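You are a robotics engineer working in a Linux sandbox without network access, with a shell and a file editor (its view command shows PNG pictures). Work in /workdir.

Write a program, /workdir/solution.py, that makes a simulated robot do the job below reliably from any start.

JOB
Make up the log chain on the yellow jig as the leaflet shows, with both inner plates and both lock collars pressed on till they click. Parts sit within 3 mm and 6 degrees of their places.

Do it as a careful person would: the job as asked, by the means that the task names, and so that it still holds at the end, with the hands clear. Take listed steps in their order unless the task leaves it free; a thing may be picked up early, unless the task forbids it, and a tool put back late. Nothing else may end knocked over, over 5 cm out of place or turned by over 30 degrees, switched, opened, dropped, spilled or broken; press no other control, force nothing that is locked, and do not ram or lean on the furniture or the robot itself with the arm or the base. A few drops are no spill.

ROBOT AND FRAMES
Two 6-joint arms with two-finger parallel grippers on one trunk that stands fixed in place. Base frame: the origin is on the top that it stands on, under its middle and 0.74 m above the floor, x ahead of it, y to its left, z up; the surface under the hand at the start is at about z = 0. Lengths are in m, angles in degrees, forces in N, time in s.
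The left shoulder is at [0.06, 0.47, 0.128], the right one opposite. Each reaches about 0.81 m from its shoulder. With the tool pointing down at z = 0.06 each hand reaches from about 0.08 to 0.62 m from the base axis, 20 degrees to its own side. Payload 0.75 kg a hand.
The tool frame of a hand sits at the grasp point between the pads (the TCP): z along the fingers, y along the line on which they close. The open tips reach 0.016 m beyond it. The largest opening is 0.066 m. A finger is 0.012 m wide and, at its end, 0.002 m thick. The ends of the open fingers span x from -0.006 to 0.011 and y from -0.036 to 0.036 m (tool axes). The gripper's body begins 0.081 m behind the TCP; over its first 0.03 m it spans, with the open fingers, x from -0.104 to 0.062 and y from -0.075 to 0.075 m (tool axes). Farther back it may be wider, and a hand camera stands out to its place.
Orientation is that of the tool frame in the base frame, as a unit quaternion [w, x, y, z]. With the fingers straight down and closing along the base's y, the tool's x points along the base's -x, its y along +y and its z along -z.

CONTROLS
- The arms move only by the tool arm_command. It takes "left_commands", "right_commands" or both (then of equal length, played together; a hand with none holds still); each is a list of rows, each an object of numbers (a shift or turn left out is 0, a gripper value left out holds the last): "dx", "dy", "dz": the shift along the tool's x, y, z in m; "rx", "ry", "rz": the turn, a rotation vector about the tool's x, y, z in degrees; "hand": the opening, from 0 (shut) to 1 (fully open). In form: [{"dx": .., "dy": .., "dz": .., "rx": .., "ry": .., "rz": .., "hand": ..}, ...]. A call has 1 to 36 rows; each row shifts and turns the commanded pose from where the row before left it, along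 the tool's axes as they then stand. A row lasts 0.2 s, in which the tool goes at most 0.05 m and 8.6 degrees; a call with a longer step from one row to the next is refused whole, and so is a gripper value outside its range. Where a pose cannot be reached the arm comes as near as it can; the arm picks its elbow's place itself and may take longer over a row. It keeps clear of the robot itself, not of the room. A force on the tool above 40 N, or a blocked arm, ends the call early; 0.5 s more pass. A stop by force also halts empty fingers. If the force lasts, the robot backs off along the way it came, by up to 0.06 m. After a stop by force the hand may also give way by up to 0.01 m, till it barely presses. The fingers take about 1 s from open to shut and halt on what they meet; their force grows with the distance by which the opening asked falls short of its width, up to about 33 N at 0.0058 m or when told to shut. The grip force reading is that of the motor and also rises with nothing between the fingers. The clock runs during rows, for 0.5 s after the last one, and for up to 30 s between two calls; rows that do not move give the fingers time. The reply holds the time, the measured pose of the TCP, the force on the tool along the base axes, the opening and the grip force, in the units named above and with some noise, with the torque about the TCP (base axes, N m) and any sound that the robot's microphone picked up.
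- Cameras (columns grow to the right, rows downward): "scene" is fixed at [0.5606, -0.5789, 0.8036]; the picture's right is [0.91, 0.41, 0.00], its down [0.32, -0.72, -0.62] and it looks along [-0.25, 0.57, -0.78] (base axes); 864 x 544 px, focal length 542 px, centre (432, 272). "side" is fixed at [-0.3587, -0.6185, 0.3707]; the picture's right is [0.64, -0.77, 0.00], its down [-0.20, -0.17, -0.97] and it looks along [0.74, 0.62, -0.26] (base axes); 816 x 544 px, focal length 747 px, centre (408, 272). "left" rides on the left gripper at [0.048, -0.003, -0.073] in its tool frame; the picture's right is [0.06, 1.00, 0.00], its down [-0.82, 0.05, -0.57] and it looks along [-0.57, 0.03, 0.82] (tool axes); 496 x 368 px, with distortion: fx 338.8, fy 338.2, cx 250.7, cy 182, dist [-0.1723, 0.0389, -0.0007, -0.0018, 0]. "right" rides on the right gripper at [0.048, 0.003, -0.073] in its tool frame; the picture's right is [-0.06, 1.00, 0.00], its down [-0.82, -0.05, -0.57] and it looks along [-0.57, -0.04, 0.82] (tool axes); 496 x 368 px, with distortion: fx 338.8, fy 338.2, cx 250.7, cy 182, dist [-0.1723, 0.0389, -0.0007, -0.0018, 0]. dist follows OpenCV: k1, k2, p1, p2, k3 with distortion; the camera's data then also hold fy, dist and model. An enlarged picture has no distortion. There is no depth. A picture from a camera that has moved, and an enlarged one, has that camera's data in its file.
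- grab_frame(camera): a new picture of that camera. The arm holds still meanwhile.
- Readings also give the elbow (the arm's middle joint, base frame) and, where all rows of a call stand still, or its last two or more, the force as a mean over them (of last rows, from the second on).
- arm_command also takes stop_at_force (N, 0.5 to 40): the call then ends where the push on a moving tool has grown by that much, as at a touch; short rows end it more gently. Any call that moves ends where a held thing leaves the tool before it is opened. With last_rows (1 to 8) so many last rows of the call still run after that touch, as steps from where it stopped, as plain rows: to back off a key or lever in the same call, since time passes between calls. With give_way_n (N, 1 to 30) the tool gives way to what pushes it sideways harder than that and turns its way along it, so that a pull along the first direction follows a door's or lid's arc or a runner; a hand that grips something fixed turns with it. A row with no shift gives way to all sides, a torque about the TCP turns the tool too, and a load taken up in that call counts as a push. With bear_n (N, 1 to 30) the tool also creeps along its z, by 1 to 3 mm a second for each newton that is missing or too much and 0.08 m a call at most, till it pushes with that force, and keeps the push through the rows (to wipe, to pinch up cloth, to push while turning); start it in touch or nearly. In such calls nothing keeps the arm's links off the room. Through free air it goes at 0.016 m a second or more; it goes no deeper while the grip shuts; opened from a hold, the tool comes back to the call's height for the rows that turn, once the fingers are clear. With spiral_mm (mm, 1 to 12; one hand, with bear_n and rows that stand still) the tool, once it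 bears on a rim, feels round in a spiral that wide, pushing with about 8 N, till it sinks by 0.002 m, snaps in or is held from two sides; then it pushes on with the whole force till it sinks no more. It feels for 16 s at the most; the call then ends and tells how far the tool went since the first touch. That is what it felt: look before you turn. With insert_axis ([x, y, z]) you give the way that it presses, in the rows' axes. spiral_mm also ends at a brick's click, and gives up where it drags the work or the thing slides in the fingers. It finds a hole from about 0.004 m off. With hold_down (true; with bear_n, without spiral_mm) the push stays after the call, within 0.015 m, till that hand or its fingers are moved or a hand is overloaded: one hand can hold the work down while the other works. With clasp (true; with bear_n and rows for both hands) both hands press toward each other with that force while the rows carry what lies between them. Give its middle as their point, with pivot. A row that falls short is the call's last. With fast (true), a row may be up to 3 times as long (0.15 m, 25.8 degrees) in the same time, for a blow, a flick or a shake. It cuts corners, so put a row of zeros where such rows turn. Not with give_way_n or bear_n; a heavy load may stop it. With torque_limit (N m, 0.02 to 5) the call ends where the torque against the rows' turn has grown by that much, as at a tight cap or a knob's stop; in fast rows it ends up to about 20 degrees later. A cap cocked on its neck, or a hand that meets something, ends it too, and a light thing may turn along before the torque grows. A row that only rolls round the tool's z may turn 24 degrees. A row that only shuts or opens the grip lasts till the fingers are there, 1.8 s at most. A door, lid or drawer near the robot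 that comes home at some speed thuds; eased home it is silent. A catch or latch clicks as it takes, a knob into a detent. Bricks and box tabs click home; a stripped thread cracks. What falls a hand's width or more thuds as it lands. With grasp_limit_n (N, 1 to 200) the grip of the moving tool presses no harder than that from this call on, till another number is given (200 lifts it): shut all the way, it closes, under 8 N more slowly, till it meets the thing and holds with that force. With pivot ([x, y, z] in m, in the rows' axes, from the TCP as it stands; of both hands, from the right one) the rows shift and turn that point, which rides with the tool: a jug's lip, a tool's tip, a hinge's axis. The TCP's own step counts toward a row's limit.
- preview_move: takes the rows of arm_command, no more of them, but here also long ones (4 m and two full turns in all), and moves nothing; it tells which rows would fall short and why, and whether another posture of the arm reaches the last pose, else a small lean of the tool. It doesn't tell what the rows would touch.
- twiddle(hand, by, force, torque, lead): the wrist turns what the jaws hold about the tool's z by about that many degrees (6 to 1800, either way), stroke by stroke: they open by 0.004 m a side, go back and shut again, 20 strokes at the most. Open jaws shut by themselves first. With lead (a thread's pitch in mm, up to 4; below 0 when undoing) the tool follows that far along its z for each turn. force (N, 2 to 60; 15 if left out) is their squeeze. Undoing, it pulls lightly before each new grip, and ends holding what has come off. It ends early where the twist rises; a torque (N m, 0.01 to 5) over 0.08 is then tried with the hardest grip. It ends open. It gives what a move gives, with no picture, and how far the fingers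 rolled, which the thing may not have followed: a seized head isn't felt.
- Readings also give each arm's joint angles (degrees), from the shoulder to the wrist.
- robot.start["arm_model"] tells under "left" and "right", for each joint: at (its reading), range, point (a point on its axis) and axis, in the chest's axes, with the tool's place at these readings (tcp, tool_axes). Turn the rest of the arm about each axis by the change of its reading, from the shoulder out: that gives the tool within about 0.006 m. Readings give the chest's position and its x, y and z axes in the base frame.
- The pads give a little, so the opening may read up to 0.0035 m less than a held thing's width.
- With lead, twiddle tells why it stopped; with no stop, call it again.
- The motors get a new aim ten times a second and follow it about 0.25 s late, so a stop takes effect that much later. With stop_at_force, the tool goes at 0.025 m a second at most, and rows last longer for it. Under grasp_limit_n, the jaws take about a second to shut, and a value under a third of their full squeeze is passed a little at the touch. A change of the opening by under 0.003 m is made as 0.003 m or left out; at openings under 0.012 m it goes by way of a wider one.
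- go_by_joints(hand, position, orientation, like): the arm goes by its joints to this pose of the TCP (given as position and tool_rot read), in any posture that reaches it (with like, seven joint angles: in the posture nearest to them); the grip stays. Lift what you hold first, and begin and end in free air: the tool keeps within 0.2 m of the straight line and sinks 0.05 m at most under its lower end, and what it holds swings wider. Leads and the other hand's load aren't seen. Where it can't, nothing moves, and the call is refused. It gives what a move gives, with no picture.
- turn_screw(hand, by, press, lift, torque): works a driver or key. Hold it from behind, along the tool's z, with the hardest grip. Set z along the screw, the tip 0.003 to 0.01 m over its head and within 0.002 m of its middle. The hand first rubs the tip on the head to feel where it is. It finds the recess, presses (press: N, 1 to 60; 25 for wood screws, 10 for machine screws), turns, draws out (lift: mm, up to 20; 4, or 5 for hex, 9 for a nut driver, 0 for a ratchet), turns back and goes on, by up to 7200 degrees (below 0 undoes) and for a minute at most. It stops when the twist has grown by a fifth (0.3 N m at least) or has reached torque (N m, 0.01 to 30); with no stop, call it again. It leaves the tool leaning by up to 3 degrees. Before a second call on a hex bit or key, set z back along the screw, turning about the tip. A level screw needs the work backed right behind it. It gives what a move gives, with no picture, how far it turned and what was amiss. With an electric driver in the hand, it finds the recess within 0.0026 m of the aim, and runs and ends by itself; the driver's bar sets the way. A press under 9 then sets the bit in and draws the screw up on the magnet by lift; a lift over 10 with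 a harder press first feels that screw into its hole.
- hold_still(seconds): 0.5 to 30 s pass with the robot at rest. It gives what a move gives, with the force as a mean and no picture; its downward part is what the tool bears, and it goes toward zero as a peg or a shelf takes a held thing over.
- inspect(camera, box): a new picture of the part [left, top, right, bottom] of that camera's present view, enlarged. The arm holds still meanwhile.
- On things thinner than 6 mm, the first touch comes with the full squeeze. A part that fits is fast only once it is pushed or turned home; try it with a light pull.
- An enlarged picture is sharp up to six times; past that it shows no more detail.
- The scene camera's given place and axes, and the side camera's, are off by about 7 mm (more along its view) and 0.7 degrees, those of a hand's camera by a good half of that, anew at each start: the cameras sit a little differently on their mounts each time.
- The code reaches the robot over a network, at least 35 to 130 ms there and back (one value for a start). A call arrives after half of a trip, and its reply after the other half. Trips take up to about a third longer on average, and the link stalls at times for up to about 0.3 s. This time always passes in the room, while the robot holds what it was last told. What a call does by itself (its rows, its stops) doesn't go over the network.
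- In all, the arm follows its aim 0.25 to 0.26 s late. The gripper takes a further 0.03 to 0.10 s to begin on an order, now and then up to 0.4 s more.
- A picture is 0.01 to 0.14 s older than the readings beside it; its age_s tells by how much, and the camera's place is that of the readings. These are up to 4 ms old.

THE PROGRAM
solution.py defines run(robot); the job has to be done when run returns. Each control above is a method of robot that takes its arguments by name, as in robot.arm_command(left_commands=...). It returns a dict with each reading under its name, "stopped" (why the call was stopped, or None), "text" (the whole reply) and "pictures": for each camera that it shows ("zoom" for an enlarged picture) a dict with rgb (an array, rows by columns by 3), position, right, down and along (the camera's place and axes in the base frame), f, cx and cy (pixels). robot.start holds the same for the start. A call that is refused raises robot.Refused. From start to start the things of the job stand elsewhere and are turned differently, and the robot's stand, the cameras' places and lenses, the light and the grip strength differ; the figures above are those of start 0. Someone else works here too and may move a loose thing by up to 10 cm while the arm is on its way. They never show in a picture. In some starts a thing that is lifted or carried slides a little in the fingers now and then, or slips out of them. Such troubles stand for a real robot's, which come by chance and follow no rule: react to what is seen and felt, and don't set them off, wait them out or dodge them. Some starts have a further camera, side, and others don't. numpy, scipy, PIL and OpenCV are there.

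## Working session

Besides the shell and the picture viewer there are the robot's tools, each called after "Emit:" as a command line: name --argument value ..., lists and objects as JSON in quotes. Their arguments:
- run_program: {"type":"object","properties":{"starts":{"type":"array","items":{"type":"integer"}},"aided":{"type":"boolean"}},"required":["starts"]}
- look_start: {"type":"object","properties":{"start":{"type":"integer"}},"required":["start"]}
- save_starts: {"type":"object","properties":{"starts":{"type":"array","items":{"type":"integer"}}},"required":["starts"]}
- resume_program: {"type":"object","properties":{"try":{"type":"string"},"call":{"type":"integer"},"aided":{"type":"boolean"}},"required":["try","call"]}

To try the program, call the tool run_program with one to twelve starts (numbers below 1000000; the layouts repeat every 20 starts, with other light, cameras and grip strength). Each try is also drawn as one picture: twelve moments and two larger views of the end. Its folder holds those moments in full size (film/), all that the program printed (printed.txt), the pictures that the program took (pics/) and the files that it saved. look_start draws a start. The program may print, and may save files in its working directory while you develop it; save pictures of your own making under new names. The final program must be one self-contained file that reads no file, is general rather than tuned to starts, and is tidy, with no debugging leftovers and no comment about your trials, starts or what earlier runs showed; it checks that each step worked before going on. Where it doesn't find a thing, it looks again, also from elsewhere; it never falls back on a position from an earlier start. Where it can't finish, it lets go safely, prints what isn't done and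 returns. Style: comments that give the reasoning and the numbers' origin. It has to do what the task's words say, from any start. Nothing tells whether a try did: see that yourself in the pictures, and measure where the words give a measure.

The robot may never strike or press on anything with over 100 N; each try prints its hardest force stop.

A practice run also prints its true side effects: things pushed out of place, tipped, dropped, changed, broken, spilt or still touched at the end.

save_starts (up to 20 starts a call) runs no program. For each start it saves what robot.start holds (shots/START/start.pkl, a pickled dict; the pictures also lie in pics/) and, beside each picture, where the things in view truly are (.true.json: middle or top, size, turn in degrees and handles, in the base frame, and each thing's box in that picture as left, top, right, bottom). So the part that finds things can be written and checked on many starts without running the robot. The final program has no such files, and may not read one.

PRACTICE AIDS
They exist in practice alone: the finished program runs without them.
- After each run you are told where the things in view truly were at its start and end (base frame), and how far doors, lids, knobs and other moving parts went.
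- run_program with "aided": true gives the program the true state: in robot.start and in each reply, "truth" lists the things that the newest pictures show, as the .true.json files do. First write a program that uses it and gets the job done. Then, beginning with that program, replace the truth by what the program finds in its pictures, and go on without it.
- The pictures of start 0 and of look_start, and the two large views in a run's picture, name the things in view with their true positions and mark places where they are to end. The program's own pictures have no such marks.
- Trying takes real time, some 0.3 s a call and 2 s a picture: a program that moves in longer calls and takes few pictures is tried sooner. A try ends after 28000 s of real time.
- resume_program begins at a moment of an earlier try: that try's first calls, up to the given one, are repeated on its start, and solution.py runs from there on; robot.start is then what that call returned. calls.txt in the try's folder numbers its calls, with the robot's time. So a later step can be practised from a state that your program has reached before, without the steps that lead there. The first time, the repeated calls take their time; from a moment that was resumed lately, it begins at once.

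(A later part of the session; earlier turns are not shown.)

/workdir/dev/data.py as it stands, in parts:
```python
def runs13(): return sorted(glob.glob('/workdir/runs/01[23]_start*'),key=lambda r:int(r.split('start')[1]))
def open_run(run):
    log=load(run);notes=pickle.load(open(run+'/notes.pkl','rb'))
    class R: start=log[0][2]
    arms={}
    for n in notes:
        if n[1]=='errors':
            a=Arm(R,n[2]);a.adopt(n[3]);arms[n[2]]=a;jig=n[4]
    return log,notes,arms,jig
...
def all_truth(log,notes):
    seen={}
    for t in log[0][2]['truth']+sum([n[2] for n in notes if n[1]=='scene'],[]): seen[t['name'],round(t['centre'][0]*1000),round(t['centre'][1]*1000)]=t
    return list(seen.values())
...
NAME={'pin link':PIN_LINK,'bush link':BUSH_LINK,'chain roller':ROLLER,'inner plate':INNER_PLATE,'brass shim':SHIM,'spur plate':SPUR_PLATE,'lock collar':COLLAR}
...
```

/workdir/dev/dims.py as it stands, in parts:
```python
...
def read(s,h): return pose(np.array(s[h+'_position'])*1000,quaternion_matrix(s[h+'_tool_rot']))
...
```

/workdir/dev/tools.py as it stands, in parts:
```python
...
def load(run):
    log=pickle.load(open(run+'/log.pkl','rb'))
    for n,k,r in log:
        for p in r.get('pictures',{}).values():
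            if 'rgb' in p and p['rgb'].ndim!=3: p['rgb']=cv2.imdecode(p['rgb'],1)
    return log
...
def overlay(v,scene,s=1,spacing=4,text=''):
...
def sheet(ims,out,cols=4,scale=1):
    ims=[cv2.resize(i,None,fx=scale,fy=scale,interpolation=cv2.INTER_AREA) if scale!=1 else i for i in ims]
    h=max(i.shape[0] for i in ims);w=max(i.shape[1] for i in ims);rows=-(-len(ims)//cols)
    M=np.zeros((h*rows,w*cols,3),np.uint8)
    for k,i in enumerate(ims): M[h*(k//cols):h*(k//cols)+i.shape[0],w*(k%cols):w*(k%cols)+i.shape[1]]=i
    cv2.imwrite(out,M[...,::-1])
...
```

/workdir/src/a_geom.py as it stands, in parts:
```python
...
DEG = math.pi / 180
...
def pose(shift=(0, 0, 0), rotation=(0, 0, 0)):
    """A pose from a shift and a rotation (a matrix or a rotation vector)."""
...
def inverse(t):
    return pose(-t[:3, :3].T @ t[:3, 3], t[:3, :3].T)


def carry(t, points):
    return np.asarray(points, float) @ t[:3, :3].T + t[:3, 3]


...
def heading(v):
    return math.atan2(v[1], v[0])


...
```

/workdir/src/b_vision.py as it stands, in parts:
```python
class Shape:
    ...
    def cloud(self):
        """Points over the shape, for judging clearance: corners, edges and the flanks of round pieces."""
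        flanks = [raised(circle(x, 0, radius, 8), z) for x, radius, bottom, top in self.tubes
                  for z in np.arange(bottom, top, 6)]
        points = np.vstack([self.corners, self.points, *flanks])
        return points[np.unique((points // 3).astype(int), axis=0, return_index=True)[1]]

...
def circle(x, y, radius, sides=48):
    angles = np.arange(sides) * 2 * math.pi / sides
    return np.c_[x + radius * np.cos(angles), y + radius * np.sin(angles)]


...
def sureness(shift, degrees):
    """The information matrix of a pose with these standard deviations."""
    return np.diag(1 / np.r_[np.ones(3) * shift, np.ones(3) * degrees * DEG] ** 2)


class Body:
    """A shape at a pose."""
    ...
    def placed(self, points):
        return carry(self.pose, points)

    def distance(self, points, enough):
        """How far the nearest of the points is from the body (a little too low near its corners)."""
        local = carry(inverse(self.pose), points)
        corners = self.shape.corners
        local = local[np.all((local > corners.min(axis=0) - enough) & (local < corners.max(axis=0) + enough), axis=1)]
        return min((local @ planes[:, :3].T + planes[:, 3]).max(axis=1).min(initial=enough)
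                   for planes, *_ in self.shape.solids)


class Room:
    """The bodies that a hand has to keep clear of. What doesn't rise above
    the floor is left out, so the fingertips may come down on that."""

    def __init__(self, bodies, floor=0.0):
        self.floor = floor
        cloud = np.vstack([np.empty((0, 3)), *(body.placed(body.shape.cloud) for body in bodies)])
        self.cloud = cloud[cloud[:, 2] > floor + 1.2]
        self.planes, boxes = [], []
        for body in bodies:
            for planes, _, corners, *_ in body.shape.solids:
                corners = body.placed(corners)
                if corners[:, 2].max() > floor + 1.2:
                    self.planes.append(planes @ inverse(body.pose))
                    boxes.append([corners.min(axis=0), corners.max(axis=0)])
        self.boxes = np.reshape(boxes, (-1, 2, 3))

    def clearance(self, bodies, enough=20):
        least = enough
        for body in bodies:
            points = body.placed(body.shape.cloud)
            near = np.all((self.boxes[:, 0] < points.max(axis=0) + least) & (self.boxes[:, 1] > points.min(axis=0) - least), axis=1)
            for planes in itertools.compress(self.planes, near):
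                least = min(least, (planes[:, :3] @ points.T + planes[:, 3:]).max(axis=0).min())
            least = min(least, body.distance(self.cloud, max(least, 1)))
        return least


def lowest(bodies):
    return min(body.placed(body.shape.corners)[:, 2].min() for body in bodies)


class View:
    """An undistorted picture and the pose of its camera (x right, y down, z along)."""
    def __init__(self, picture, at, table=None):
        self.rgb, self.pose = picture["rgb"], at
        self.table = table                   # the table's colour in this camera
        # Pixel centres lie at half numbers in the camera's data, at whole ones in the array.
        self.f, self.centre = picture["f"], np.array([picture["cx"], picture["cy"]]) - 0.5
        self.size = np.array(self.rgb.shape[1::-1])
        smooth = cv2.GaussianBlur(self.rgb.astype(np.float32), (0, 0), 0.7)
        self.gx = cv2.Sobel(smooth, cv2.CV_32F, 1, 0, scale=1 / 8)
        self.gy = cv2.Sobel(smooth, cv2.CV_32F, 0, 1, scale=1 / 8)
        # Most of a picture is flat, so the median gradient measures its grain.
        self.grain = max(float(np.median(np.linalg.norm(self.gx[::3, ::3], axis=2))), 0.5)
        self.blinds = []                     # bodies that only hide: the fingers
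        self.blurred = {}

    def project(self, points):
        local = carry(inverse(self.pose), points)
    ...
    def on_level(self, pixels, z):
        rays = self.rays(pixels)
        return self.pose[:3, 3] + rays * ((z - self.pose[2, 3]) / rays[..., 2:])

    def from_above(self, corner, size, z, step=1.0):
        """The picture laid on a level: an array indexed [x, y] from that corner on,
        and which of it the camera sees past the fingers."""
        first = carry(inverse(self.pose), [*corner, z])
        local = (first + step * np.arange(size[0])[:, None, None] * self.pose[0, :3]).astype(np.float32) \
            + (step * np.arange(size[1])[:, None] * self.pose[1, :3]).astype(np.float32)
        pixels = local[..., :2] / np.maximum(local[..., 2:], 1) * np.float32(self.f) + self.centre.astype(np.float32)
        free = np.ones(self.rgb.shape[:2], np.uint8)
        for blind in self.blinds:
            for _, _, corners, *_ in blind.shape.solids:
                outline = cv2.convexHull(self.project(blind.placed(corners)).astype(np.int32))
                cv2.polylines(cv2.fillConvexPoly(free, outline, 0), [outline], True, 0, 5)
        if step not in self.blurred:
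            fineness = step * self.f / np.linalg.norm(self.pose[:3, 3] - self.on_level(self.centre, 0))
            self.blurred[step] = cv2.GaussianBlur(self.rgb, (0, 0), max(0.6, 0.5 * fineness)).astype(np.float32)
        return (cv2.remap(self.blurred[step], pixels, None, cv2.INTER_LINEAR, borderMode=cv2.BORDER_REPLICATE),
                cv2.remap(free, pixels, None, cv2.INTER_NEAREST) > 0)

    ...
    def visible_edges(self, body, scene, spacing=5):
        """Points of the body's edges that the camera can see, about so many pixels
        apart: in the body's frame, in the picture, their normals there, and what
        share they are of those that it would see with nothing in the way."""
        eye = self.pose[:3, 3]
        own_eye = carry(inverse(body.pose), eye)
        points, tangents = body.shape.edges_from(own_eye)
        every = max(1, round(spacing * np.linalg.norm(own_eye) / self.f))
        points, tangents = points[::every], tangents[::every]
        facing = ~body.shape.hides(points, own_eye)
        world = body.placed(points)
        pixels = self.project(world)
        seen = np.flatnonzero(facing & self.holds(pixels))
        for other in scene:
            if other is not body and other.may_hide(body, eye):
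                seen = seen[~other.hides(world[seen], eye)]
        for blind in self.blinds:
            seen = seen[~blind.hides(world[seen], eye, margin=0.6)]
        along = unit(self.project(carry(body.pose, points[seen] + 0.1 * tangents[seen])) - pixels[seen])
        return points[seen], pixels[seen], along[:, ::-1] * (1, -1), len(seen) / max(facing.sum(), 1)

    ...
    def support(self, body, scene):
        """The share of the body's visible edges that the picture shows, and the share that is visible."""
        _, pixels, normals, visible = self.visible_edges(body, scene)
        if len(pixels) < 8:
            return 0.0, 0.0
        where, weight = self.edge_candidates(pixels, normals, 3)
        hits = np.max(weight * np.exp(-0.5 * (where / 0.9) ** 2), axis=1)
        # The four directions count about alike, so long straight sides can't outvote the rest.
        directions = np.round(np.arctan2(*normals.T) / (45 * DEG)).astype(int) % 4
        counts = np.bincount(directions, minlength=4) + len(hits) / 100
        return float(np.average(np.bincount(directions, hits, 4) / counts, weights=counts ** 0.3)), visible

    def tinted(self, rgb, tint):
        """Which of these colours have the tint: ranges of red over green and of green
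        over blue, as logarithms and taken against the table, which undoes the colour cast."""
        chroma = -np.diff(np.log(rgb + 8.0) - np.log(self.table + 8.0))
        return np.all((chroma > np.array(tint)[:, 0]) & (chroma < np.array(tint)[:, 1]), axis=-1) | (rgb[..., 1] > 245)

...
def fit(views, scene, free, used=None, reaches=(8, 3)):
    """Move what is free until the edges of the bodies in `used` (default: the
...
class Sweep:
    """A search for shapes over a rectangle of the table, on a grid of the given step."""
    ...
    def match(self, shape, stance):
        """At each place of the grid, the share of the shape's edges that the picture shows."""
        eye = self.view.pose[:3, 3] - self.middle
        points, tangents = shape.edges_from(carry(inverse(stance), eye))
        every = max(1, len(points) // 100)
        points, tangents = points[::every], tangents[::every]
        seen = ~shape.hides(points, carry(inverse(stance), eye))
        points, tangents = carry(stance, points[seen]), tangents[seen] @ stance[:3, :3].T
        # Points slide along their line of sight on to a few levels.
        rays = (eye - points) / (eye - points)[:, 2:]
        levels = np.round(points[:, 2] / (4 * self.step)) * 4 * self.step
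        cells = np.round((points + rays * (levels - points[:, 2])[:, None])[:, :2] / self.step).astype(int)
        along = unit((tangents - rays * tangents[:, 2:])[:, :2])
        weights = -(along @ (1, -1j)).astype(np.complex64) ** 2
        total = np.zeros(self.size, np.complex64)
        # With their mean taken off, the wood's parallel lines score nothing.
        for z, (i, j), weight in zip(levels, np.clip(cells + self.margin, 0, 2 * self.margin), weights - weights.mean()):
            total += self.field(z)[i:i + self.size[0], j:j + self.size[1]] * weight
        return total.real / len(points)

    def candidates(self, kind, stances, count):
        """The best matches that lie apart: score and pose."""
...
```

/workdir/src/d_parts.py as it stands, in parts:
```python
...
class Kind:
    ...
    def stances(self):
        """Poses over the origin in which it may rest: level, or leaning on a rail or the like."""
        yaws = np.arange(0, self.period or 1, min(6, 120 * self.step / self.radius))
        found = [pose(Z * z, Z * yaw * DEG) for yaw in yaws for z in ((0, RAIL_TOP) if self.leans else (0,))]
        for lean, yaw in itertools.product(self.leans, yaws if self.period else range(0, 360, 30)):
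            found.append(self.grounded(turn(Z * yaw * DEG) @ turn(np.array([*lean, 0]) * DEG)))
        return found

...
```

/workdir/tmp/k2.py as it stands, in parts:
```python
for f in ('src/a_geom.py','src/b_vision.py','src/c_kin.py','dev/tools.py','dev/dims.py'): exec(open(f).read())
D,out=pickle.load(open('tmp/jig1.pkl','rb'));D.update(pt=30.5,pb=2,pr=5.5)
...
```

```bash
cd /workdir && cat dev/exp6.py dev/harness.py dev/boot.py dev/tools.py dev/data.py; ls tmp | head -80; cat tmp/t4.py
```

```text
def yellowness(rgb):
    rgb=rgb+8
    return np.log((rgb[...,0]+rgb[...,1])/2/rgb[...,2])
def find_jig(view,shape,near=None):
    corner=np.array([0,-350.]);step=3;best=(0,None)
    im,seen=view.from_above(corner,(200,250),JIG_TOP,step)
    y=yellowness(im);score=(np.clip((y-np.median(y[seen])-.17)/.1,-1,1)*seen).astype(np.float32)
    yaws=np.arange(-180,0,3)*DEG if near is None else heading(near[:3,0])+np.arange(-9,10,3)*DEG
    for yaw in yaws:
        k=np.zeros((101,101),np.float32);cv2.fillConvexPoly(k,((carry(pose(rotation=Z*yaw),shape.corners[:4])[:,1::-1]/step+50)*16).astype(np.int32),1,8,4)
        acc=cv2.filter2D(score,-1,k,borderType=cv2.BORDER_CONSTANT)/k.sum();at=np.unravel_index(acc.argmax(),acc.shape)
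        if acc[at]>best[0]: best=(acc[at],pose([*(corner+step*np.array(at)),0],Z*yaw))
    if best[0]<.25: return None
    out=[];eye=view.pose[:3,3]
    for sc in (0,.05,-.05):
        b=Body(shape,pose((best[1][:3,3]-eye)*sc)@best[1]);info=view.fit([b],{b:sureness(20,5)},(20,12,6,3));su=view.support(b,[b]);out.append((su[0],su[1],b.pose,info))
        if su[0]>.72: break
    return max(out,key=lambda o:o[0])
def find_fingers(arm,view):
    b=view.blinds[0];bl,view.blinds=view.blinds,[];T=b.pose;out=[]
    for d in ([(0,0,0)] if arm.sightings else itertools.product((-5,0,5),(-4,0,4),(0,))):
        b.pose=T@pose(d);info=view.fit([b],{b:sureness(4,.5)},(12,6,3));out.append((view.support(b,[b])[0],b.pose,info))
    s,b.pose,info=max(out,key=lambda o:o[0]);view.blinds=bl
    L.note('fingers',s,six(inverse(T)@b.pose))
    if s>.55: arm.learn(view,b.pose,info)
def main(L):
    arms=[Arm(L,s) for s in ('left','right')]
    pole=Body(Shape().solid(np.vstack([raised(circle(0,0,55,8),z) for z in (0,600)])),np.eye(4))
    far=Body(Shape().solid(np.vstack([raised(rectangle(430,900,-600,600),0),raised(rectangle(620,900,-600,600),270)])),np.eye(4))
    kit=Body(Shape().solid(np.vstack([raised(rectangle(100,500,-700,-300),z) for z in (0,120)])),np.eye(4))
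    def room(p): return min(pole.distance(p),far.distance(p),kit.distance(p),p[:,2].min()-60)
    load=hand_points(66)
    def park(a): a.travel(a.joints(pose([300,a.outward*440,200],DOWN)),room,load)
    for a in arms: a.regain_aim();park(a)
    JS=jig_shape();seen={}
    pic=L.start['pictures']['scene'];v0=View(pic,camera_pose(pic))
    def scene(x0,x1,y0,y1):
        px=v0.project(np.vstack([raised(rectangle(x0,x1,y0,y1),z) for z in (0,60)]))
        box=np.clip([px.min(0),px.max(0)],0,v0.size).astype(int).ravel().tolist()
        p=L.inspect(camera='scene',box=box)['pictures']['zoom'];L.note('scene',L.truth)
        for t in L.truth: seen[t['name'],round(t['centre'][0]*50),round(t['centre'][1]*50)]=t
        return View(p,camera_pose(p))
    v=scene(150,450,-180,220);r=find_jig(v,JS);print('jig',r[:2],six(r[2]))
    jig=Body(JS,pose(r[2][:3,3]*[1,1,0],Z*heading(r[2][:3,0])))
    for x in ((30,320),(280,570)):
        for y in ((-380,-80),(-120,180),(140,440)): scene(*x,*y)
    def visit(a,point,dist,leans,cost):
        c=[(cost(q,l),q) for q,l in a.stations(np.array(point,float),dist,leans) if room(carry(a.tool(q),load))>20]
        if not c: print('no station',a.side,point);return False
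        q=min(c,key=lambda c:c[0])[1]
        try: a.travel(q,room,load)
        except Setback as e: print('setback',e,point);a.regain_aim();return False
        L.note('lag',a.side,q,a.aim-a.q);return True
    LE=[(0,0),(15,0),(-15,0),(30,0),(-30,0),(0,15),(0,-15)]
    for a in arms:
        def sight(v):
            find_fingers(a,v)
            v.pose=a.tool(v.q)@a.mount;v.blinds[0].pose=a.tool(v.q)
            r=find_jig(v,JS,jig.pose)
            if r and r[0]>.55 and r[1]>200:
                L.note('jig',a.side,v.q,inverse(v.pose)@r[2],r[3],r[:2]);a.learn(v,r[2],r[3],jig)
            return r and (round(r[0],2),r[1])
        for k,(roll,lean) in enumerate(((-60,(0,0)),(-100,(-20,0)),(-140,(0,15)),(-60,(20,0)),(-20,(0,-15)),(40,(-15,0)),(90,(20,0)),(140,(0,-15)),(120,(0,15)))):
            if visit(a,jig.pose[:3,3]+[0,a.outward*20,12],260,[lean,(lean[0]/2,lean[1]/2),(0,0)],lambda q,l:abs(q[5]/DEG-roll*a.outward)-l*2):
                v=a.look(carry(jig.pose,JS.corners[:8]*[1.1,1.5,1]) if k>1 else None);L.note('tour',a.side,v.q);r=sight(v);print(r and r[0],end=' ')
        print('\n',a.side,np.linalg.norm(a.misses(a.errors),axis=1).max().round(1))
        L.note('errors',a.side,a.errors,jig.pose,a.given_mount)
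        for t in L.start['truth']: seen[t['name'],round(t['centre'][0]*50),round(t['centre'][1]*50)]=t
        todo=[t for t in seen.values() if t['name'] in('pin link','bush link','chain roller','inner plate','brass shim','spur plate','lock collar') and t['centre'][1]*a.outward>0]
        rng=np.random.default_rng(0)
        while todo:
            todo.sort(key=lambda t:-np.linalg.norm(np.array(t['centre'])*1000-a.tool()[:3,3]));t=todo.pop();c=np.array(t['centre'])*1000
            if visit(a,c,190,LE,lambda q,l:np.abs(q-a.q).max()/DEG+l*2+rng.uniform(0,60)):
                r=max(t['size'][:2])*500+18
                v=a.look(c+np.array(list(itertools.product((-r,r),(-r,r),(0,)))));L.note('close',a.side,v.q,t,L.truth)
        park(a)
import pickle,time,traceback
np.set_printoptions(precision=2,suppress=True,linewidth=200)
class Log:
    def __init__(s,robot):
        s.r=robot; s.log=[]; s.start=robot.start; s.last=robot.start; s.add('start',{},robot.start); s.Refused=robot.Refused; s.notes=[]; s.truth=robot.start.get('truth')
    def add(s,name,k,r):
        q=dict(r); q['pictures']={c:dict(p,rgb=cv2.imencode('.png',p['rgb'])[1]) for c,p in r.get('pictures',{}).items()}
        s.log.append((name,k,q))
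        if r.get('truth'): s.truth=r['truth']
    def note(s,*a): s.notes.append((len(s.log)-1,)+a)
    def __getattr__(s,name):
        def f(**k):
            r=getattr(s.r,name)(**k)
            s.add(name,k,r)
            if 'left_position' in r: s.last=r
            return r
        return f
    def save(s): pickle.dump(s.log,open('log.pkl','wb'));pickle.dump(s.notes,open('notes.pkl','wb'))
def run(robot):
    global L
    L=Log(robot);t=time.time();c=time.process_time()
    try: main(L)
    finally: L.save();print('real %.0f cpu %.0f'%(time.time()-t,time.process_time()-c))
import glob as _g
for _f in sorted(_g.glob('/workdir/src/*.py')): exec(open(_f).read())
exec(open('/workdir/dev/tools.py').read())
import pickle,glob,os,sys
np.set_printoptions(precision=2,suppress=True,linewidth=200)
def load(run):
    log=pickle.load(open(run+'/log.pkl','rb'))
    for n,k,r in log:
        for p in r.get('pictures',{}).values():
            if 'rgb' in p and p['rgb'].ndim!=3: p['rgb']=cv2.imdecode(p['rgb'],1)
    return log
def given(p): return pose(np.array(p['position'])*1000,nearest_rotation(np.c_[p['right'],p['down'],p['along']]))
def overlay(v,scene,s=1,spacing=4,text=''):
    im=cv2.resize(v.rgb,None,fx=s,fy=s,interpolation=cv2.INTER_CUBIC).copy()
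    for b in list(scene):
        _,px,nn,_=v.visible_edges(b,scene,spacing)
        if not len(px): continue
        wh,w=v.edge_candidates(px,nn,3); g=np.max(w*np.exp(-.5*(wh/.9)**2),axis=1)
        for p,x in zip((px+.5)*s-.5,g): cv2.circle(im,(int(p[0]*16),int(p[1]*16)),int(10+3*s),(0,255,0) if x>.4 else (255,0,0),-1,16,4)
    cv2.putText(im,text,(3,14),0,.45,(255,255,0),1,16)
    return im
def sheet(ims,out,cols=4,scale=1):
    ims=[cv2.resize(i,None,fx=scale,fy=scale,interpolation=cv2.INTER_AREA) if scale!=1 else i for i in ims]
    h=max(i.shape[0] for i in ims);w=max(i.shape[1] for i in ims);rows=-(-len(ims)//cols)
    M=np.zeros((h*rows,w*cols,3),np.uint8)
    for k,i in enumerate(ims): M[h*(k//cols):h*(k//cols)+i.shape[0],w*(k%cols):w*(k%cols)+i.shape[1]]=i
    cv2.imwrite(out,M[...,::-1])
def rectify(v,z,x0,x1,y0,y1,res):
    xs=np.arange(x1,x0,-res);ys=np.arange(y1,y0,-res)
    P=np.stack(np.broadcast_arrays(xs[:,None],ys[None],z),-1)
    return cv2.remap(v.rgb,v.project(P).astype(np.float32),None,cv2.INTER_CUBIC)
def runs13(): return sorted(glob.glob('/workdir/runs/01[23]_start*'),key=lambda r:int(r.split('start')[1]))
def open_run(run):
    log=load(run);notes=pickle.load(open(run+'/notes.pkl','rb'))
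    class R: start=log[0][2]
    arms={}
    for n in notes:
        if n[1]=='errors':
            a=Arm(R,n[2]);a.adopt(n[3]);arms[n[2]]=a;jig=n[4]
    return log,notes,arms,jig
def hand_view(log,a,i,q):
    v=View(log[i][2]['pictures']['zoom'],a.tool(q)@a.mount);v.q=q;v.blinds=[Body(finger_shape(66),a.tool(q))];return v
def true_jig(truth):
    t=[t for t in truth if t['name']=='sanding arbor'][0]
    return pose([t['centre'][0]*1000+50,t['centre'][1]*1000+400,0],-Z*90*DEG)
def true_body(t):
    c=np.array(t['centre'])*1000;S=SHAPES[t['name']];mid=(S.corners.min(0)+S.corners.max(0))/2
    b=Body(S,pose(c,Z*t['yaw']*DEG)@pose(-mid));b.name=t['name'];b.tilt=t['tilt']
    if t['tilt']==0: b.pose[2,3]=t['foot_top_z'][0]*1000
    return b
def all_truth(log,notes):
    seen={}
    for t in log[0][2]['truth']+sum([n[2] for n in notes if n[1]=='scene'],[]): seen[t['name'],round(t['centre'][0]*1000),round(t['centre'][1]*1000)]=t
    return list(seen.values())
def true_jig(truth):
    t=[t for t in truth if t['name']=='sanding arbor'][0]
    return pose([t['centre'][0]*1000+50,t['centre'][1]*1000+405,0],-Z*90*DEG)
def scene_views(log,notes):
    return [View(p,camera_pose(p)) for p in [log[n[0]][2]['pictures']['zoom'] for n in notes if n[1]=='scene']]
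NAME={'pin link':PIN_LINK,'bush link':BUSH_LINK,'chain roller':ROLLER,'inner plate':INNER_PLATE,'brass shim':SHIM,'spur plate':SPUR_PLATE,'lock collar':COLLAR}
SHAPES={k:v.shape for k,v in NAME.items()}
def middle(kind,T): return carry(T,(kind.shape.corners.min(0)+kind.shape.corners.max(0))/2)
a.png
an1.py
b.png
c.png
f.py
items.pkl
j.py
j2.py
jig0.pkl
jig1.pkl
jig2.pkl
k1.py
k2.py
k3.py
k4.py
k5.py
m.py
mont.py
o.png
o1.png
rows0.pkl
rows1.pkl
sc0.png
sc1.png
sc2.png
sc3.png
sc4.png
scene_true.pkl
t.py
t1.py
t2.py
t3.py
t4.py
exec(open('/workdir/dev/boot.py').read())
rows=sum([pickle.load(open('tmp/rows%d.pkl'%i,'rb')) for i in (0,1)],[])
for w in ('scene','wide','close'):
  for k in PARTS:
    R=[r for r in rows if r['kind']==k.name and r['what']==w and r['seen']>.6];best={}
    for r in R:
        if r['d']<6: best[r['run'],r['id']]=max(best.get((r['run'],r['id']),0),r['s']*(r['tint']>.5))
    f=sorted([r['s'] for r in R if r['d']>6 and r['tint']>.5])[::-1]
    print(w,k.name,len(best),'true',np.array(sorted(best.values())[:5]),'false',np.array(f[:5]))
sheet([r['im'] for r in rows if r['im'] is not None and r['d']>6][:50],'tmp/o.png',10)
sheet([r['im'] for r in rows if r['im'] is not None and r['d']<6][:50],'tmp/o1.png',10)
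```

View /workdir/start0/pics/000_scene.png

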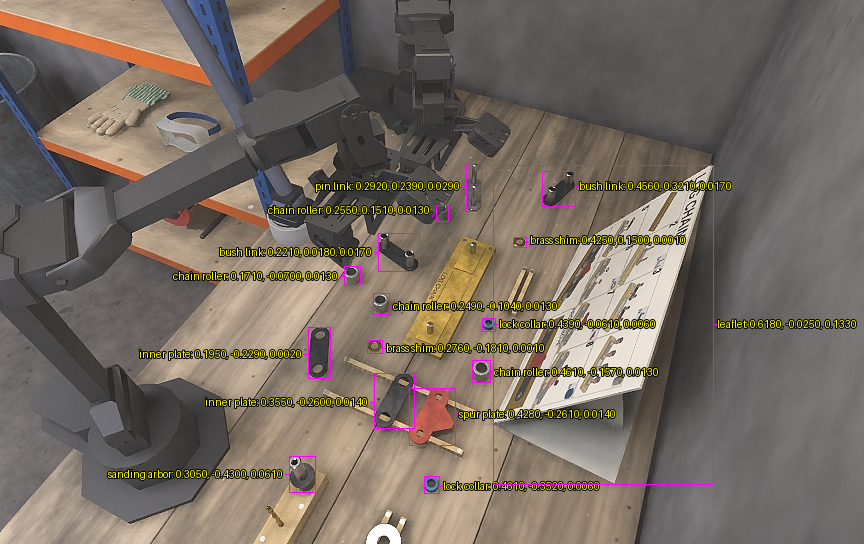

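```bash
cd /workdir && cat tmp/t3.py; OPENBLAS_NUM_THREADS=1 python3 -c "
import time;t=time.time()
exec(open('dev/boot.py').read());exec(open('dev/data.py').read());print(time.time()-t)
log,notes,arms,jig=open_run('runs/013_start17')
print(len(log),[n[1] for n in notes][:40])
print(log[0][2]['truth'][:3])
print({k:type(v) for k,v in log[0][2].items()})
print(log[5][0],log[5][1],log[5][2]['text'])
"; ls pics runs/013_start17 runs/013_start17/pics | head -30
```

```text
exec(open('/workdir/dev/boot.py').read());exec(open('dev/data.py').read());import time
out=pickle.load(open('tmp/scene_true.pkl','rb'));rows=[];tm={}
tiles=[np.array([[x[0],y[0]],[x[1],y[1]]],float) for x in ((30,320),(280,570)) for y in ((-380,-80),(-120,180),(140,440))]
for run in runs13()[int(sys.argv[1])::2]:
    log,notes,arms,jig=open_run(run);T=all_truth(log,notes);V=scene_views(log,notes);C,J=out[run];jobs=[]
    tab=np.median(np.vstack([v.rgb[::5,::5].reshape(-1,3) for v in V]),0)
    for v,area in zip(V[1:],tiles): v.pose=C;v.table=tab;jobs.append(('scene',v,area))
    for side,a in arms.items():
        H=[hand_view(log,a,n[0],n[3]) for n in notes if n[1] in('tour','close') and n[2]==side]
        for v in H: v.pose=J@inverse(jig)@v.pose;v.blinds[0].pose=J@inverse(jig)@v.blinds[0].pose
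        im,seen=H[0].from_above((50,-300),(100,150),0,4);tab=np.median(im[seen],0)
        for k,v in enumerate(H):
            v.table=tab;p=v.on_level(np.array([[0,0],[1,0],[1,.6],[0,.6]])*v.size,0)[:,:2];c=v.pose[:2,3]
            area=np.array([np.maximum(np.maximum(p.min(0),c-200),(20,-380)),np.minimum(np.minimum(p.max(0),c+200),(570,440))])
            if (k<2 or k>8) and (area[1]>area[0]).all(): jobs.append(('wide' if k<2 else 'close',v,area))
    for what,v,area in jobs:
        S={1.25:Sweep(v,area,1.25,30),2.5:Sweep(v,area,2.5,65)};got=[]
        for kind in PARTS:
            for P in S[kind.step].candidates(kind,kind.stances(),kind.count+2):
                b=Body(kind.shape,P);flat=P[2,2]>.999;px=v.f/np.linalg.norm(P[:3,3]-v.pose[:3,3])*kind.step
                fit([v],[b],{b:sureness([4,4,3],[.5,.5,5]) if flat else sureness(4,7)},reaches=[r for r in (24,12) if r<px*4]+[7,4,3]);su=v.support(b,[b])
                tint=v.tinted(v.colours(carry(b.pose,kind.face)),kind.tint).mean()
                bl,v.blinds=v.blinds,[];h=v.holds;v.holds=lambda p:np.ones(len(p),bool);n=len(v.visible_edges(b,[b])[0]);v.blinds=bl;del v.holds
                d=[(np.linalg.norm(np.cross(middle(kind,b.pose)-np.array(t['centre'])*1000,unit(b.pose[:3,3]-v.pose[:3,3]))),t['centre']) for t in T if NAME.get(t['name']) is kind]
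                got.append(dict(run=run,what=what,kind=kind.name,s=su[0],seen=su[1]/n,tint=tint,d=min(d,default=(999,0))[0],id=str(min(d,default=(999,0))[1]),pose=b.pose,im=None))
                g=got[-1]
                if (g['d']>6 and g['s']>.5 and tint>.5 and g['seen']>.6) or (g['d']<6 and (g['s']<.55 or tint<.5) and g['seen']>.6):
                    c=v.project(middle(kind,b.pose));s=150/(2.6*kind.radius*px/kind.step);im=np.pad(overlay(v,[b],s,5),((200,200),(200,200),(0,0)));c=((c+.5)*s).astype(int)
                    g['im']=cv2.putText(im[c[1]+125:c[1]+275,c[0]+125:c[0]+275].copy(),'%s %s %.2f %.1f'%(run.split('start')[1],kind.name[:4],g['s'],tint),(2,12),0,.42,(255,255,0),1,16)
        rows+=got
pickle.dump(rows,open('tmp/rows%s.pkl'%sys.argv[1],'wb'))
0.6031944751739502
77 ['scene', 'scene', 'scene', 'scene', 'scene', 'scene', 'scene', 'lag', 'tour', 'fingers', 'jig', 'lag', 'tour', 'fingers', 'jig', 'lag', 'tour', 'fingers', 'jig', 'lag', 'tour', 'fingers', 'jig', 'lag', 'tour', 'fingers', 'jig', 'lag', 'tour', 'fingers', 'jig', 'lag', 'tour', 'fingers', 'jig', 'lag', 'tour', 'fingers', 'jig', 'lag']
[{'name': 'pin link', 'centre': [0.153, -0.005, 0.029], 'size': [0.098, 0.032, 0.057], 'yaw': 93.0, 'tilt': 0, 'foot_top_z': [0.0, 0.057]}, {'name': 'bush link', 'centre': [0.129, 0.122, 0.017], 'size': [0.098, 0.032, 0.035], 'yaw': -131.0, 'tilt': 0, 'foot_top_z': [0.0, 0.035]}, {'name': 'chain roller', 'centre': [0.431, -0.07, 0.013], 'size': [0.028, 0.028, 0.026], 'yaw': 69.0, 'tilt': 0, 'foot_top_z': [0.0, 0.026]}]
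{'stopped': <class 'NoneType'>, 'text': <class 'str'>, 'clock': <class 'float'>, 'left_position': <class 'list'>, 'left_tool_rot': <class 'list'>, 'left_force': <class 'list'>, 'left_wrist_torque': <class 'list'>, 'left_gripper_width': <class 'float'>, 'left_grasp_force': <class 'float'>, 'left_joint angles': <class 'list'>, 'left_elbow': <class 'list'>, 'right_position': <class 'list'>, 'right_tool_rot': <class 'list'>, 'right_force': <class 'list'>, 'right_wrist_torque': <class 'list'>, 'right_gripper_width': <class 'float'>, 'right_grasp_force': <class 'float'>, 'right_joint angles': <class 'list'>, 'right_elbow': <class 'list'>, 'chest position': <class 'list'>, 'chest axes': <class 'list'>, 'truth': <class 'list'>, 'pictures': <class 'dict'>, 'arm_model': <class 'dict'>}
inspect {'camera': 'scene', 'box': [201, 195, 576, 501]} 1.78 times; it has an f, cx and cy of its own
pics:

runs/013_start17:
calls.txt
film
film.png
log.pkl
notes.pkl
pics
printed.txt
solution.py

runs/013_start17/pics:
000_left.json
000_left.png
000_right.json
000_right.png
000_scene.json
000_scene.png
000_side.json
000_side.png
006_zoom.json
006_zoom.png
007_zoom.json
007_zoom.png
008_zoom.json
008_zoom.png
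009_zoom.json
009_zoom.png
010_zoom.json
```

```bash
cd /workdir && python3 - <<'E'
import re
p='src/b_vision.py';s=open(p).read()
old=s[s.index('class Room:'):s.index('def lowest(')]
new='''class Room:
    """The bodies that a hand has to keep clear of."""

    def __init__(self, bodies):
        self.cloud = np.vstack([np.empty((0, 3)), *(body.placed(body.shape.cloud) for body in bodies)])
        self.planes, boxes = [], []
        for body in bodies:
            for planes, _, corners, *_ in body.shape.solids:
                self.planes.append(planes @ inverse(body.pose))
                boxes.append([body.placed(corners).min(axis=0), body.placed(corners).max(axis=0)])
        self.boxes = np.reshape(boxes, (-1, 2, 3))

    def clearance(self, bodies, enough=20, floor=0.0):
        """What doesn't rise above the floor is left out: the fingertips may come down on that."""
        least = enough
        for body in bodies:
            points = body.placed(body.shape.cloud)
            low, high = points.min(axis=0) - max(least, 1), points.max(axis=0) + max(least, 1)
            low[2] = max(low[2], floor + 1.2)
            near = np.all((self.boxes[:, 0] < high) & (self.boxes[:, 1] > low), axis=1)
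            for planes in itertools.compress(self.planes, near):
                least = min(least, (planes[:, :3] @ points.T + planes[:, 3:]).max(axis=0).min())
            if near.any():
                least = body.distance(self.cloud[np.all((self.cloud < high) & (self.cloud > low), axis=1)], least)
        return least


'''
s=s.replace(old,new)
old=s[s.index('    def distance(self, points, enough):'):s.index('class Room:')]
new='''    def distance(self, points, enough):
        """How far the nearest of the points is from the body (a little too low near its corners)."""
        local = carry(inverse(self.pose), points)
        return min((planes[:, :3] @ local.T + planes[:, 3:]).max(axis=0).min(initial=enough)
                   for planes, *_ in self.shape.solids)


'''
s=s.replace(old,new)
s=s.replace('''        self.blurred = {}

''','''        self.claimed = np.zeros(self.rgb.shape[:2], np.uint8)        # edges that are accounted for
        self.blurred = {}

    @property
    def eye(self):
        return self.pose[:3, 3]

''')
s=s.replace('''        hits = np.max(weight * np.exp(-0.5 * (where / 0.9) ** 2), axis=1)
''','''        hits = np.max(weight * np.exp(-0.5 * (where / 0.9) ** 2), axis=1)
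        hits *= self.claimed[tuple(np.round(pixels).astype(int).T[::-1])] == 0
''')
s=s.replace('''    def tinted(self''','''    def claim(self, body, scene):
        """Put the body's edges down to it, so that they speak for nothing else."""
        for x, y in np.round(self.visible_edges(body, scene, 1)[1]).astype(int).tolist():
            cv2.circle(self.claimed, (x, y), 2, 1, -1)

    def tinted(self''')
s=s.replace('''        eye = self.pose[:3, 3]
        own_eye''','''        eye = self.eye
        own_eye''').replace('self.view.pose[:3, 3] - self.middle','self.view.eye - self.middle')
s=s.replace('return self.pose[:3, 3] + rays *','return self.eye + rays *').replace('np.linalg.norm(self.pose[:3, 3] - self.on_level','np.linalg.norm(self.eye - self.on_level')
open(p,'w').write(s)
E
cat > tmp/t5.py <<'E'
exec(open('/workdir/dev/boot.py').read());exec(open('dev/data.py').read());import time
out=pickle.load(open('tmp/scene_true.pkl','rb'));ims=[]
for run in runs13():
    log,notes,arms,jig=open_run(run);T=all_truth(log,notes);C,J=out[run]
    p=log[0][2]['pictures']['scene'];v=View(p,C);j=J[:2,3]
    area=np.array([[10,j[1]-480],[j[0]+280,j[1]+480]]);B=[];txt=run.split('start')[1]
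    for kind in (LEAFLET,)+FIXTURES:
        t=time.time();S=Sweep(v,area,kind.step,kind.shape.reach*1.6);got=[]
        for P in S.candidates(kind,kind.stances(),4):
            b=Body(kind.shape,P);fit([v],[b],{b:sureness([5,5,3],[.3,.3,3])},reaches=(7,4,3));got.append((v.support(b,[b]),b))
        got.sort(key=lambda g:-g[0][0]*g[0][1])
        print(txt,kind.name,[(round(g[0][0],2),round(g[0][1],2),*(g[1].pose[:2,3]-j).round().astype(int).tolist(),round(heading(g[1].pose[:3,0])/DEG)) for g in got[:2]],'%.1f'%(time.time()-t))
        B+=[g[1] for g in got[:1]]
    ims.append(overlay(v,B,1,4,txt))
sheet(ims[:12],'tmp/o.png',3,.7)
E
OPENBLAS_NUM_THREADS=1 python3 tmp/t5.py
```

```text
3 leaflet [(0.5, np.float64(1.0), 22, -149, -158), (0.47, np.float64(1.0), -35, -109, -154)] 1.3
3 plate rails [] 0.2
3 shim rails [(0.59, np.float64(1.0), 109, 52, 90)] 0.2
3 tool stand [(0.39, np.float64(1.0), 200, 51, -179), (0.35, np.float64(1.0), 241, -67, 47)] 0.4
4 leaflet [(0.56, np.float64(1.0), 22, -155, -171), (0.25, np.float64(1.0), -4, -155, -164)] 1.3
4 plate rails [] 0.2
4 shim rails [(0.55, np.float64(1.0), 110, 53, 90)] 0.2
4 tool stand [(0.36, np.float64(1.0), -191, -48, 1), (0.23, np.float64(1.0), 148, -215, -176)] 0.4
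5 leaflet [(0.36, np.float64(1.0), -17, 103, -95), (0.36, np.float64(1.0), -18, -197, -95)] 1.4
5 plate rails [] 0.2
5 shim rails [(0.58, np.float64(1.0), 109, 57, 90), (0.57, np.float64(1.0), 110, 52, 90)] 0.2
5 tool stand [(0.48, np.float64(0.99), -51, -403, 153), (0.36, np.float64(1.0), 110, -294, -90)] 0.4
7 leaflet [(0.3, np.float64(1.0), 80, 67, -150), (0.27, np.float64(1.0), -97, -94, -153)] 1.2
7 plate rails [] 0.2
7 shim rails [] 0.2
7 tool stand [(0.47, np.float64(0.97), -48, -406, -176), (0.29, np.float64(1.0), 177, -94, -163)] 0.4
8 leaflet [(0.4, np.float64(1.0), 155, -37, -1), (0.31, np.float64(1.0), -103, -16, -153)] 1.5
8 plate rails [] 0.2
8 shim rails [(0.58, np.float64(1.0), 109, 52, 90)] 0.2
8 tool stand [(0.32, np.float64(1.0), 140, 10, -179), (0.29, np.float64(1.0), 7, -242, 53)] 0.5
10 leaflet [(0.49, np.float64(1.0), -65, -26, -147), (0.47, np.float64(1.0), -135, -78, -146)] 1.4
10 plate rails [] 0.2
10 shim rails [(0.65, np.float64(1.0), 109, 52, 90), (0.35, np.float64(1.0), 96, 53, 105)] 0.2
10 tool stand [(0.6, np.float64(1.0), -53, -406, 0), (0.42, np.float64(1.0), 246, 76, -148)] 0.4
11 leaflet [(0.49, np.float64(1.0), -127, -165, -151), (0.44, np.float64(1.0), -256, -184, -147)] 1.4
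11 plate rails [] 0.2
11 shim rails [(0.6, np.float64(1.0), 109, 47, 90), (0.38, np.float64(1.0), -26, -92, 90)] 0.2
11 tool stand [(0.59, np.float64(1.0), -53, -408, 0), (0.26, np.float64(1.0), 265, 80, 60)] 0.4
12 leaflet [(0.54, np.float64(0.64), 192, 16, 0), (0.33, np.float64(1.0), -167, -104, -118)] 1.4
12 plate rails [] 0.2
12 shim rails [(0.57, np.float64(1.0), 109, 52, 90)] 0.3
12 tool stand [(0.46, np.float64(1.0), -49, -406, -176), (0.29, np.float64(1.0), 239, -183, 179)] 0.5
14 leaflet [(0.43, np.float64(1.0), -107, -184, -160), (0.42, np.float64(1.0), -134, -189, -159)] 1.3
14 plate rails [] 0.2
14 shim rails [(0.69, np.float64(1.0), 107, 52, 90)] 0.2
14 tool stand [(0.3, np.float64(1.0), 207, 8, -180), (0.3, np.float64(1.0), -2, 200, -160)] 0.4
15 leaflet [(0.4, np.float64(1.0), -1, -17, -158), (0.3, np.float64(1.0), -148, -80, -157)] 1.4
15 plate rails [] 0.2
15 shim rails [(0.57, np.float64(1.0), 108, 54, 90), (0.34, np.float64(1.0), 96, 49, 104)] 0.2
15 tool stand [(0.3, np.float64(1.0), 141, -11, 180), (0.3, np.float64(1.0), 142, -82, 117)] 0.4
17 leaflet [(0.45, np.float64(1.0), -87, 60, 158), (0.35, np.float64(1.0), -175, 117, 158)] 1.4
17 plate rails [] 0.2
17 shim rails [(0.42, np.float64(1.0), 22, -208, 0), (0.27, np.float64(1.0), 20, -196, 17)] 0.2
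17 tool stand [(0.43, np.float64(1.0), -50, -405, 110), (0.33, np.float64(1.0), -17, 100, -1)] 0.6
18 leaflet [(0.32, np.float64(1.0), 17, -200, 90), (0.3, np.float64(1.0), -17, -201, 90)] 1.6
18 plate rails [] 0.2
18 shim rails [(0.62, np.float64(1.0), 110, 56, 90)] 0.2
18 tool stand [(0.49, np.float64(1.0), -51, -405, 178), (0.32, np.float64(1.0), 6, -259, 95)] 0.4
19 leaflet [(0.4, np.float64(0.82), 191, 26, 0), (0.33, np.float64(1.0), -71, -7, -159)] 1.6
19 plate rails [] 0.2
19 shim rails [(0.6, np.float64(1.0), 110, 54, 90)] 0.2
19 tool stand [(0.36, np.float64(1.0), -11, -123, -180), (0.25, np.float64(1.0), 208, 22, 2)] 0.4
```

View /workdir/tmp/o.png

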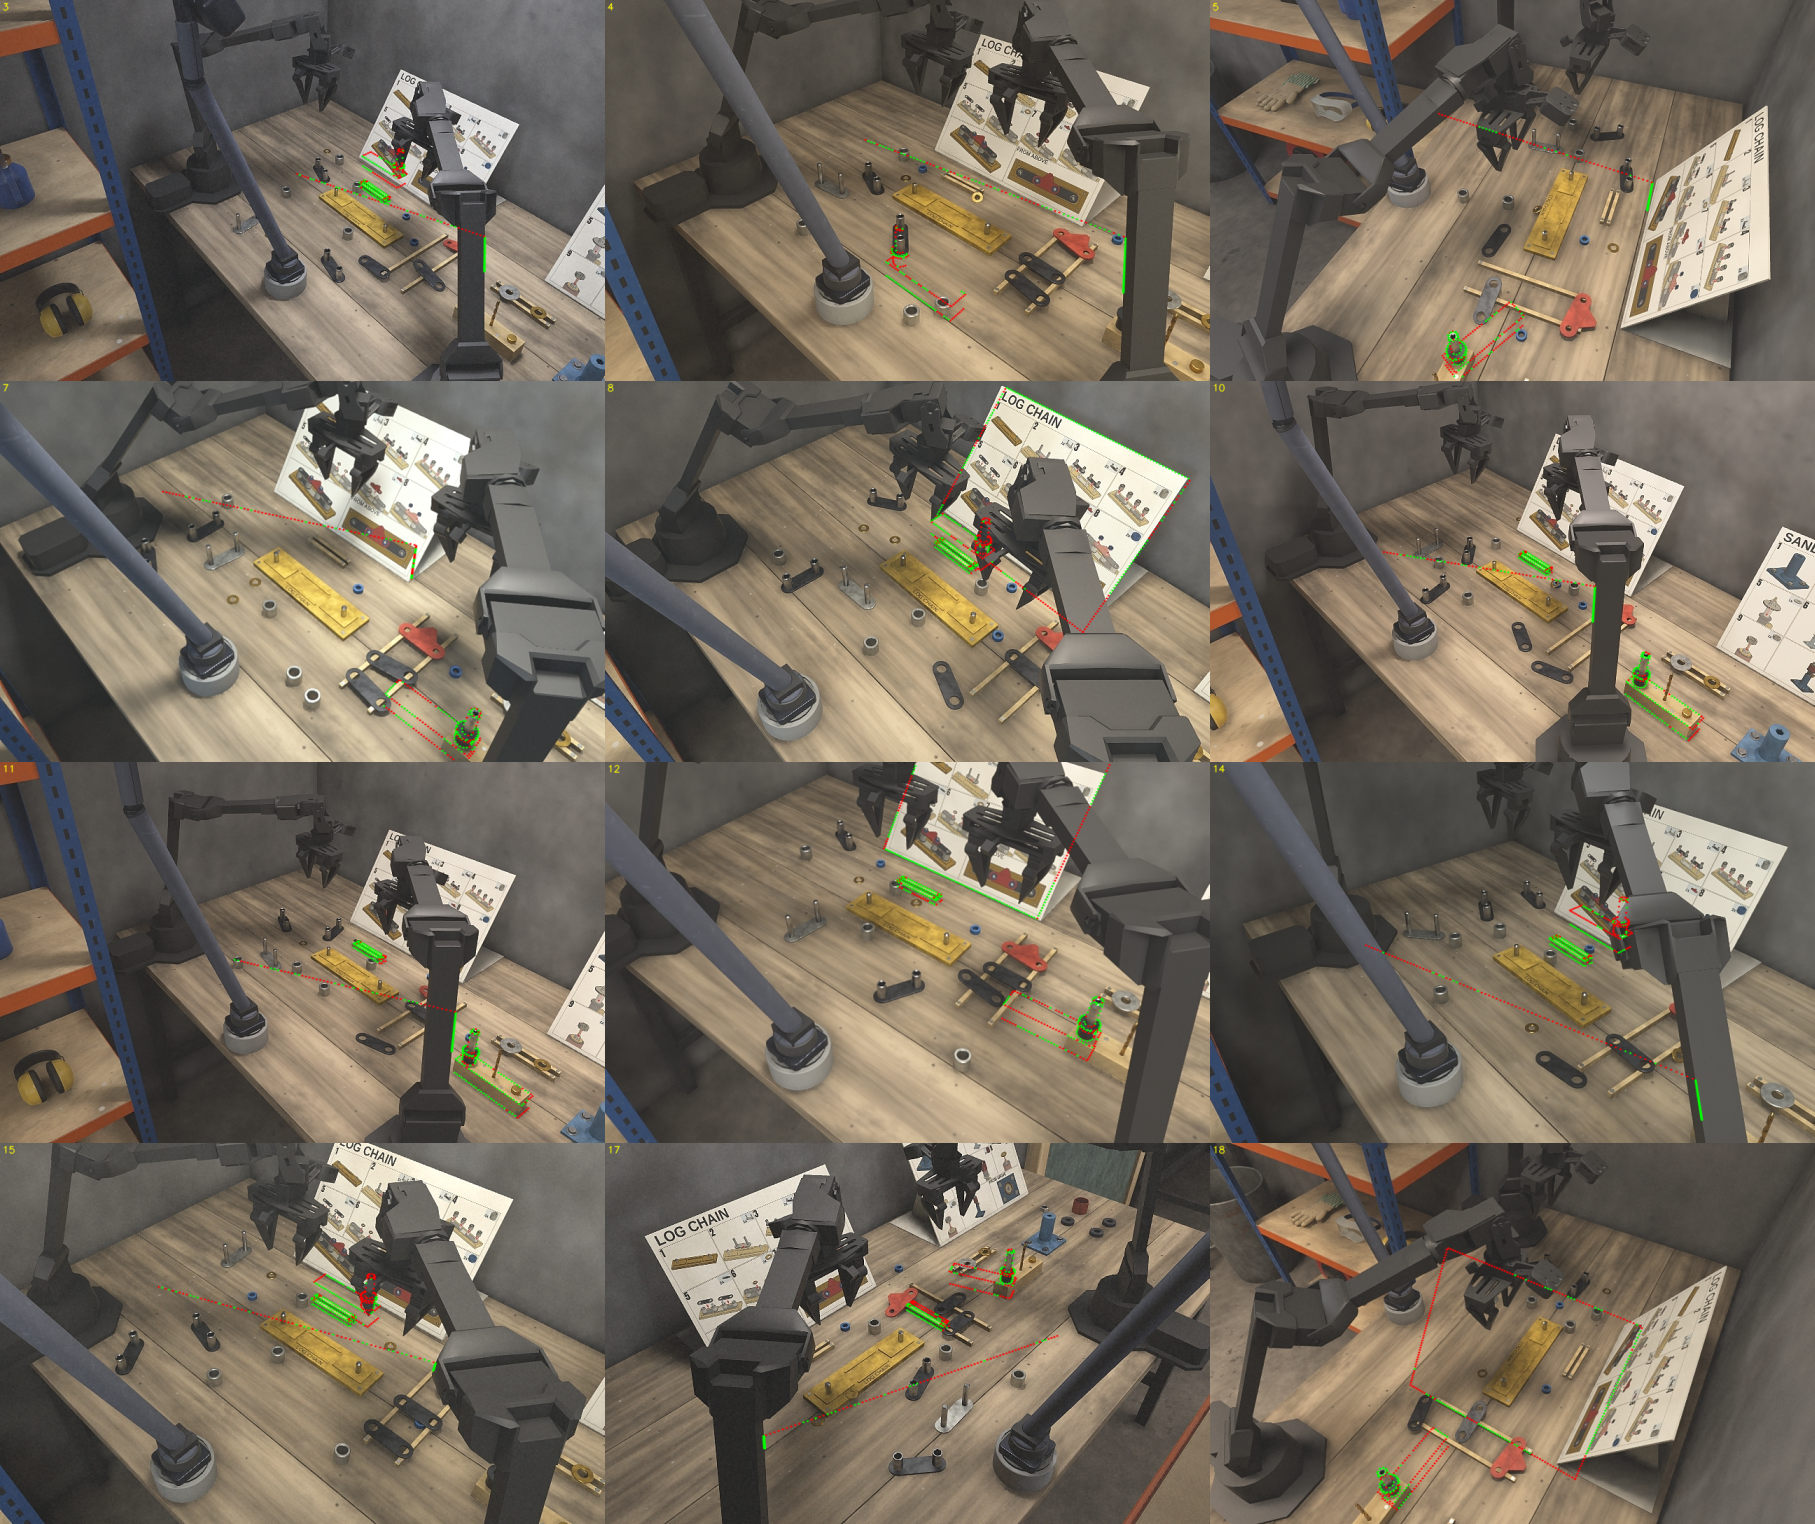

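```bash
cd /workdir && cat > tmp/t5.py <<'E'
exec(open('/workdir/dev/boot.py').read());exec(open('dev/data.py').read());import time
import json
for s in range(20):
    T=sum([json.load(open(f)) if isinstance(json.load(open(f)),list) else json.load(open(f)).get('things',[]) for f in glob.glob('shots/%d/pics/*.true.json'%s)],[])
    L=[t for t in T if t['name']=='leaflet'];A=[t for t in T if t['name']=='sanding arbor']
    if A: 
        j=np.array(A[0]['centre'][:2])*1000+(50,405)
        print(s,j,{(*(np.array(t['centre'][:2])*1000-j).round().astype(int).tolist(),t['yaw']) for t in L},sorted({t['name'] for t in T}-set(NAME)) if s<3 else '')
E
OPENBLAS_NUM_THREADS=1 python3 tmp/t5.py; ls shots/3/pics
```

```text
0 [355. -25.] {(263, 0, -94.0)} ['leaflet', 'sanding arbor']
1 [355.  75.] {(288, -8, -90.0)} ['leaflet', 'sanding arbor']
2 [355. -25.] {(277, 21, -89.0)} ['leaflet', 'sanding arbor']
3 [305.  75.] {(291, 7, -91.0)} 
4 [305.  25.] {(269, -11, -92.0)} 
5 [355.  75.] {(293, -24, -90.0)} 
6 [305.  25.] set() 
7 [255.  25.] {(261, 93, -89.0)} 
8 [355.  25.] {(288, -34, -90.0)} 
9 [355.  25.] set() 
10 [305. -25.] {(284, 0, -90.0)} 
11 [355.  25.] {(287, 4, -89.0)} 
12 [355.  75.] set() 
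13 [355.  25.] set() 
14 [305.  75.] {(290, -8, -89.0)} 
15 [355.  25.] {(290, 44, -90.0)} 
16 [355.  25.] set() 
17 [355.  25.] set() 
18 [355.  25.] {(271, 17, -88.0)} 
19 [355. -25.] set() 
000_left.json
000_left.png
000_left.true.json
000_right.json
000_right.png
000_right.true.json
000_scene.json
000_scene.png
000_scene.true.json
000_side.json
000_side.png
000_side.true.json
```

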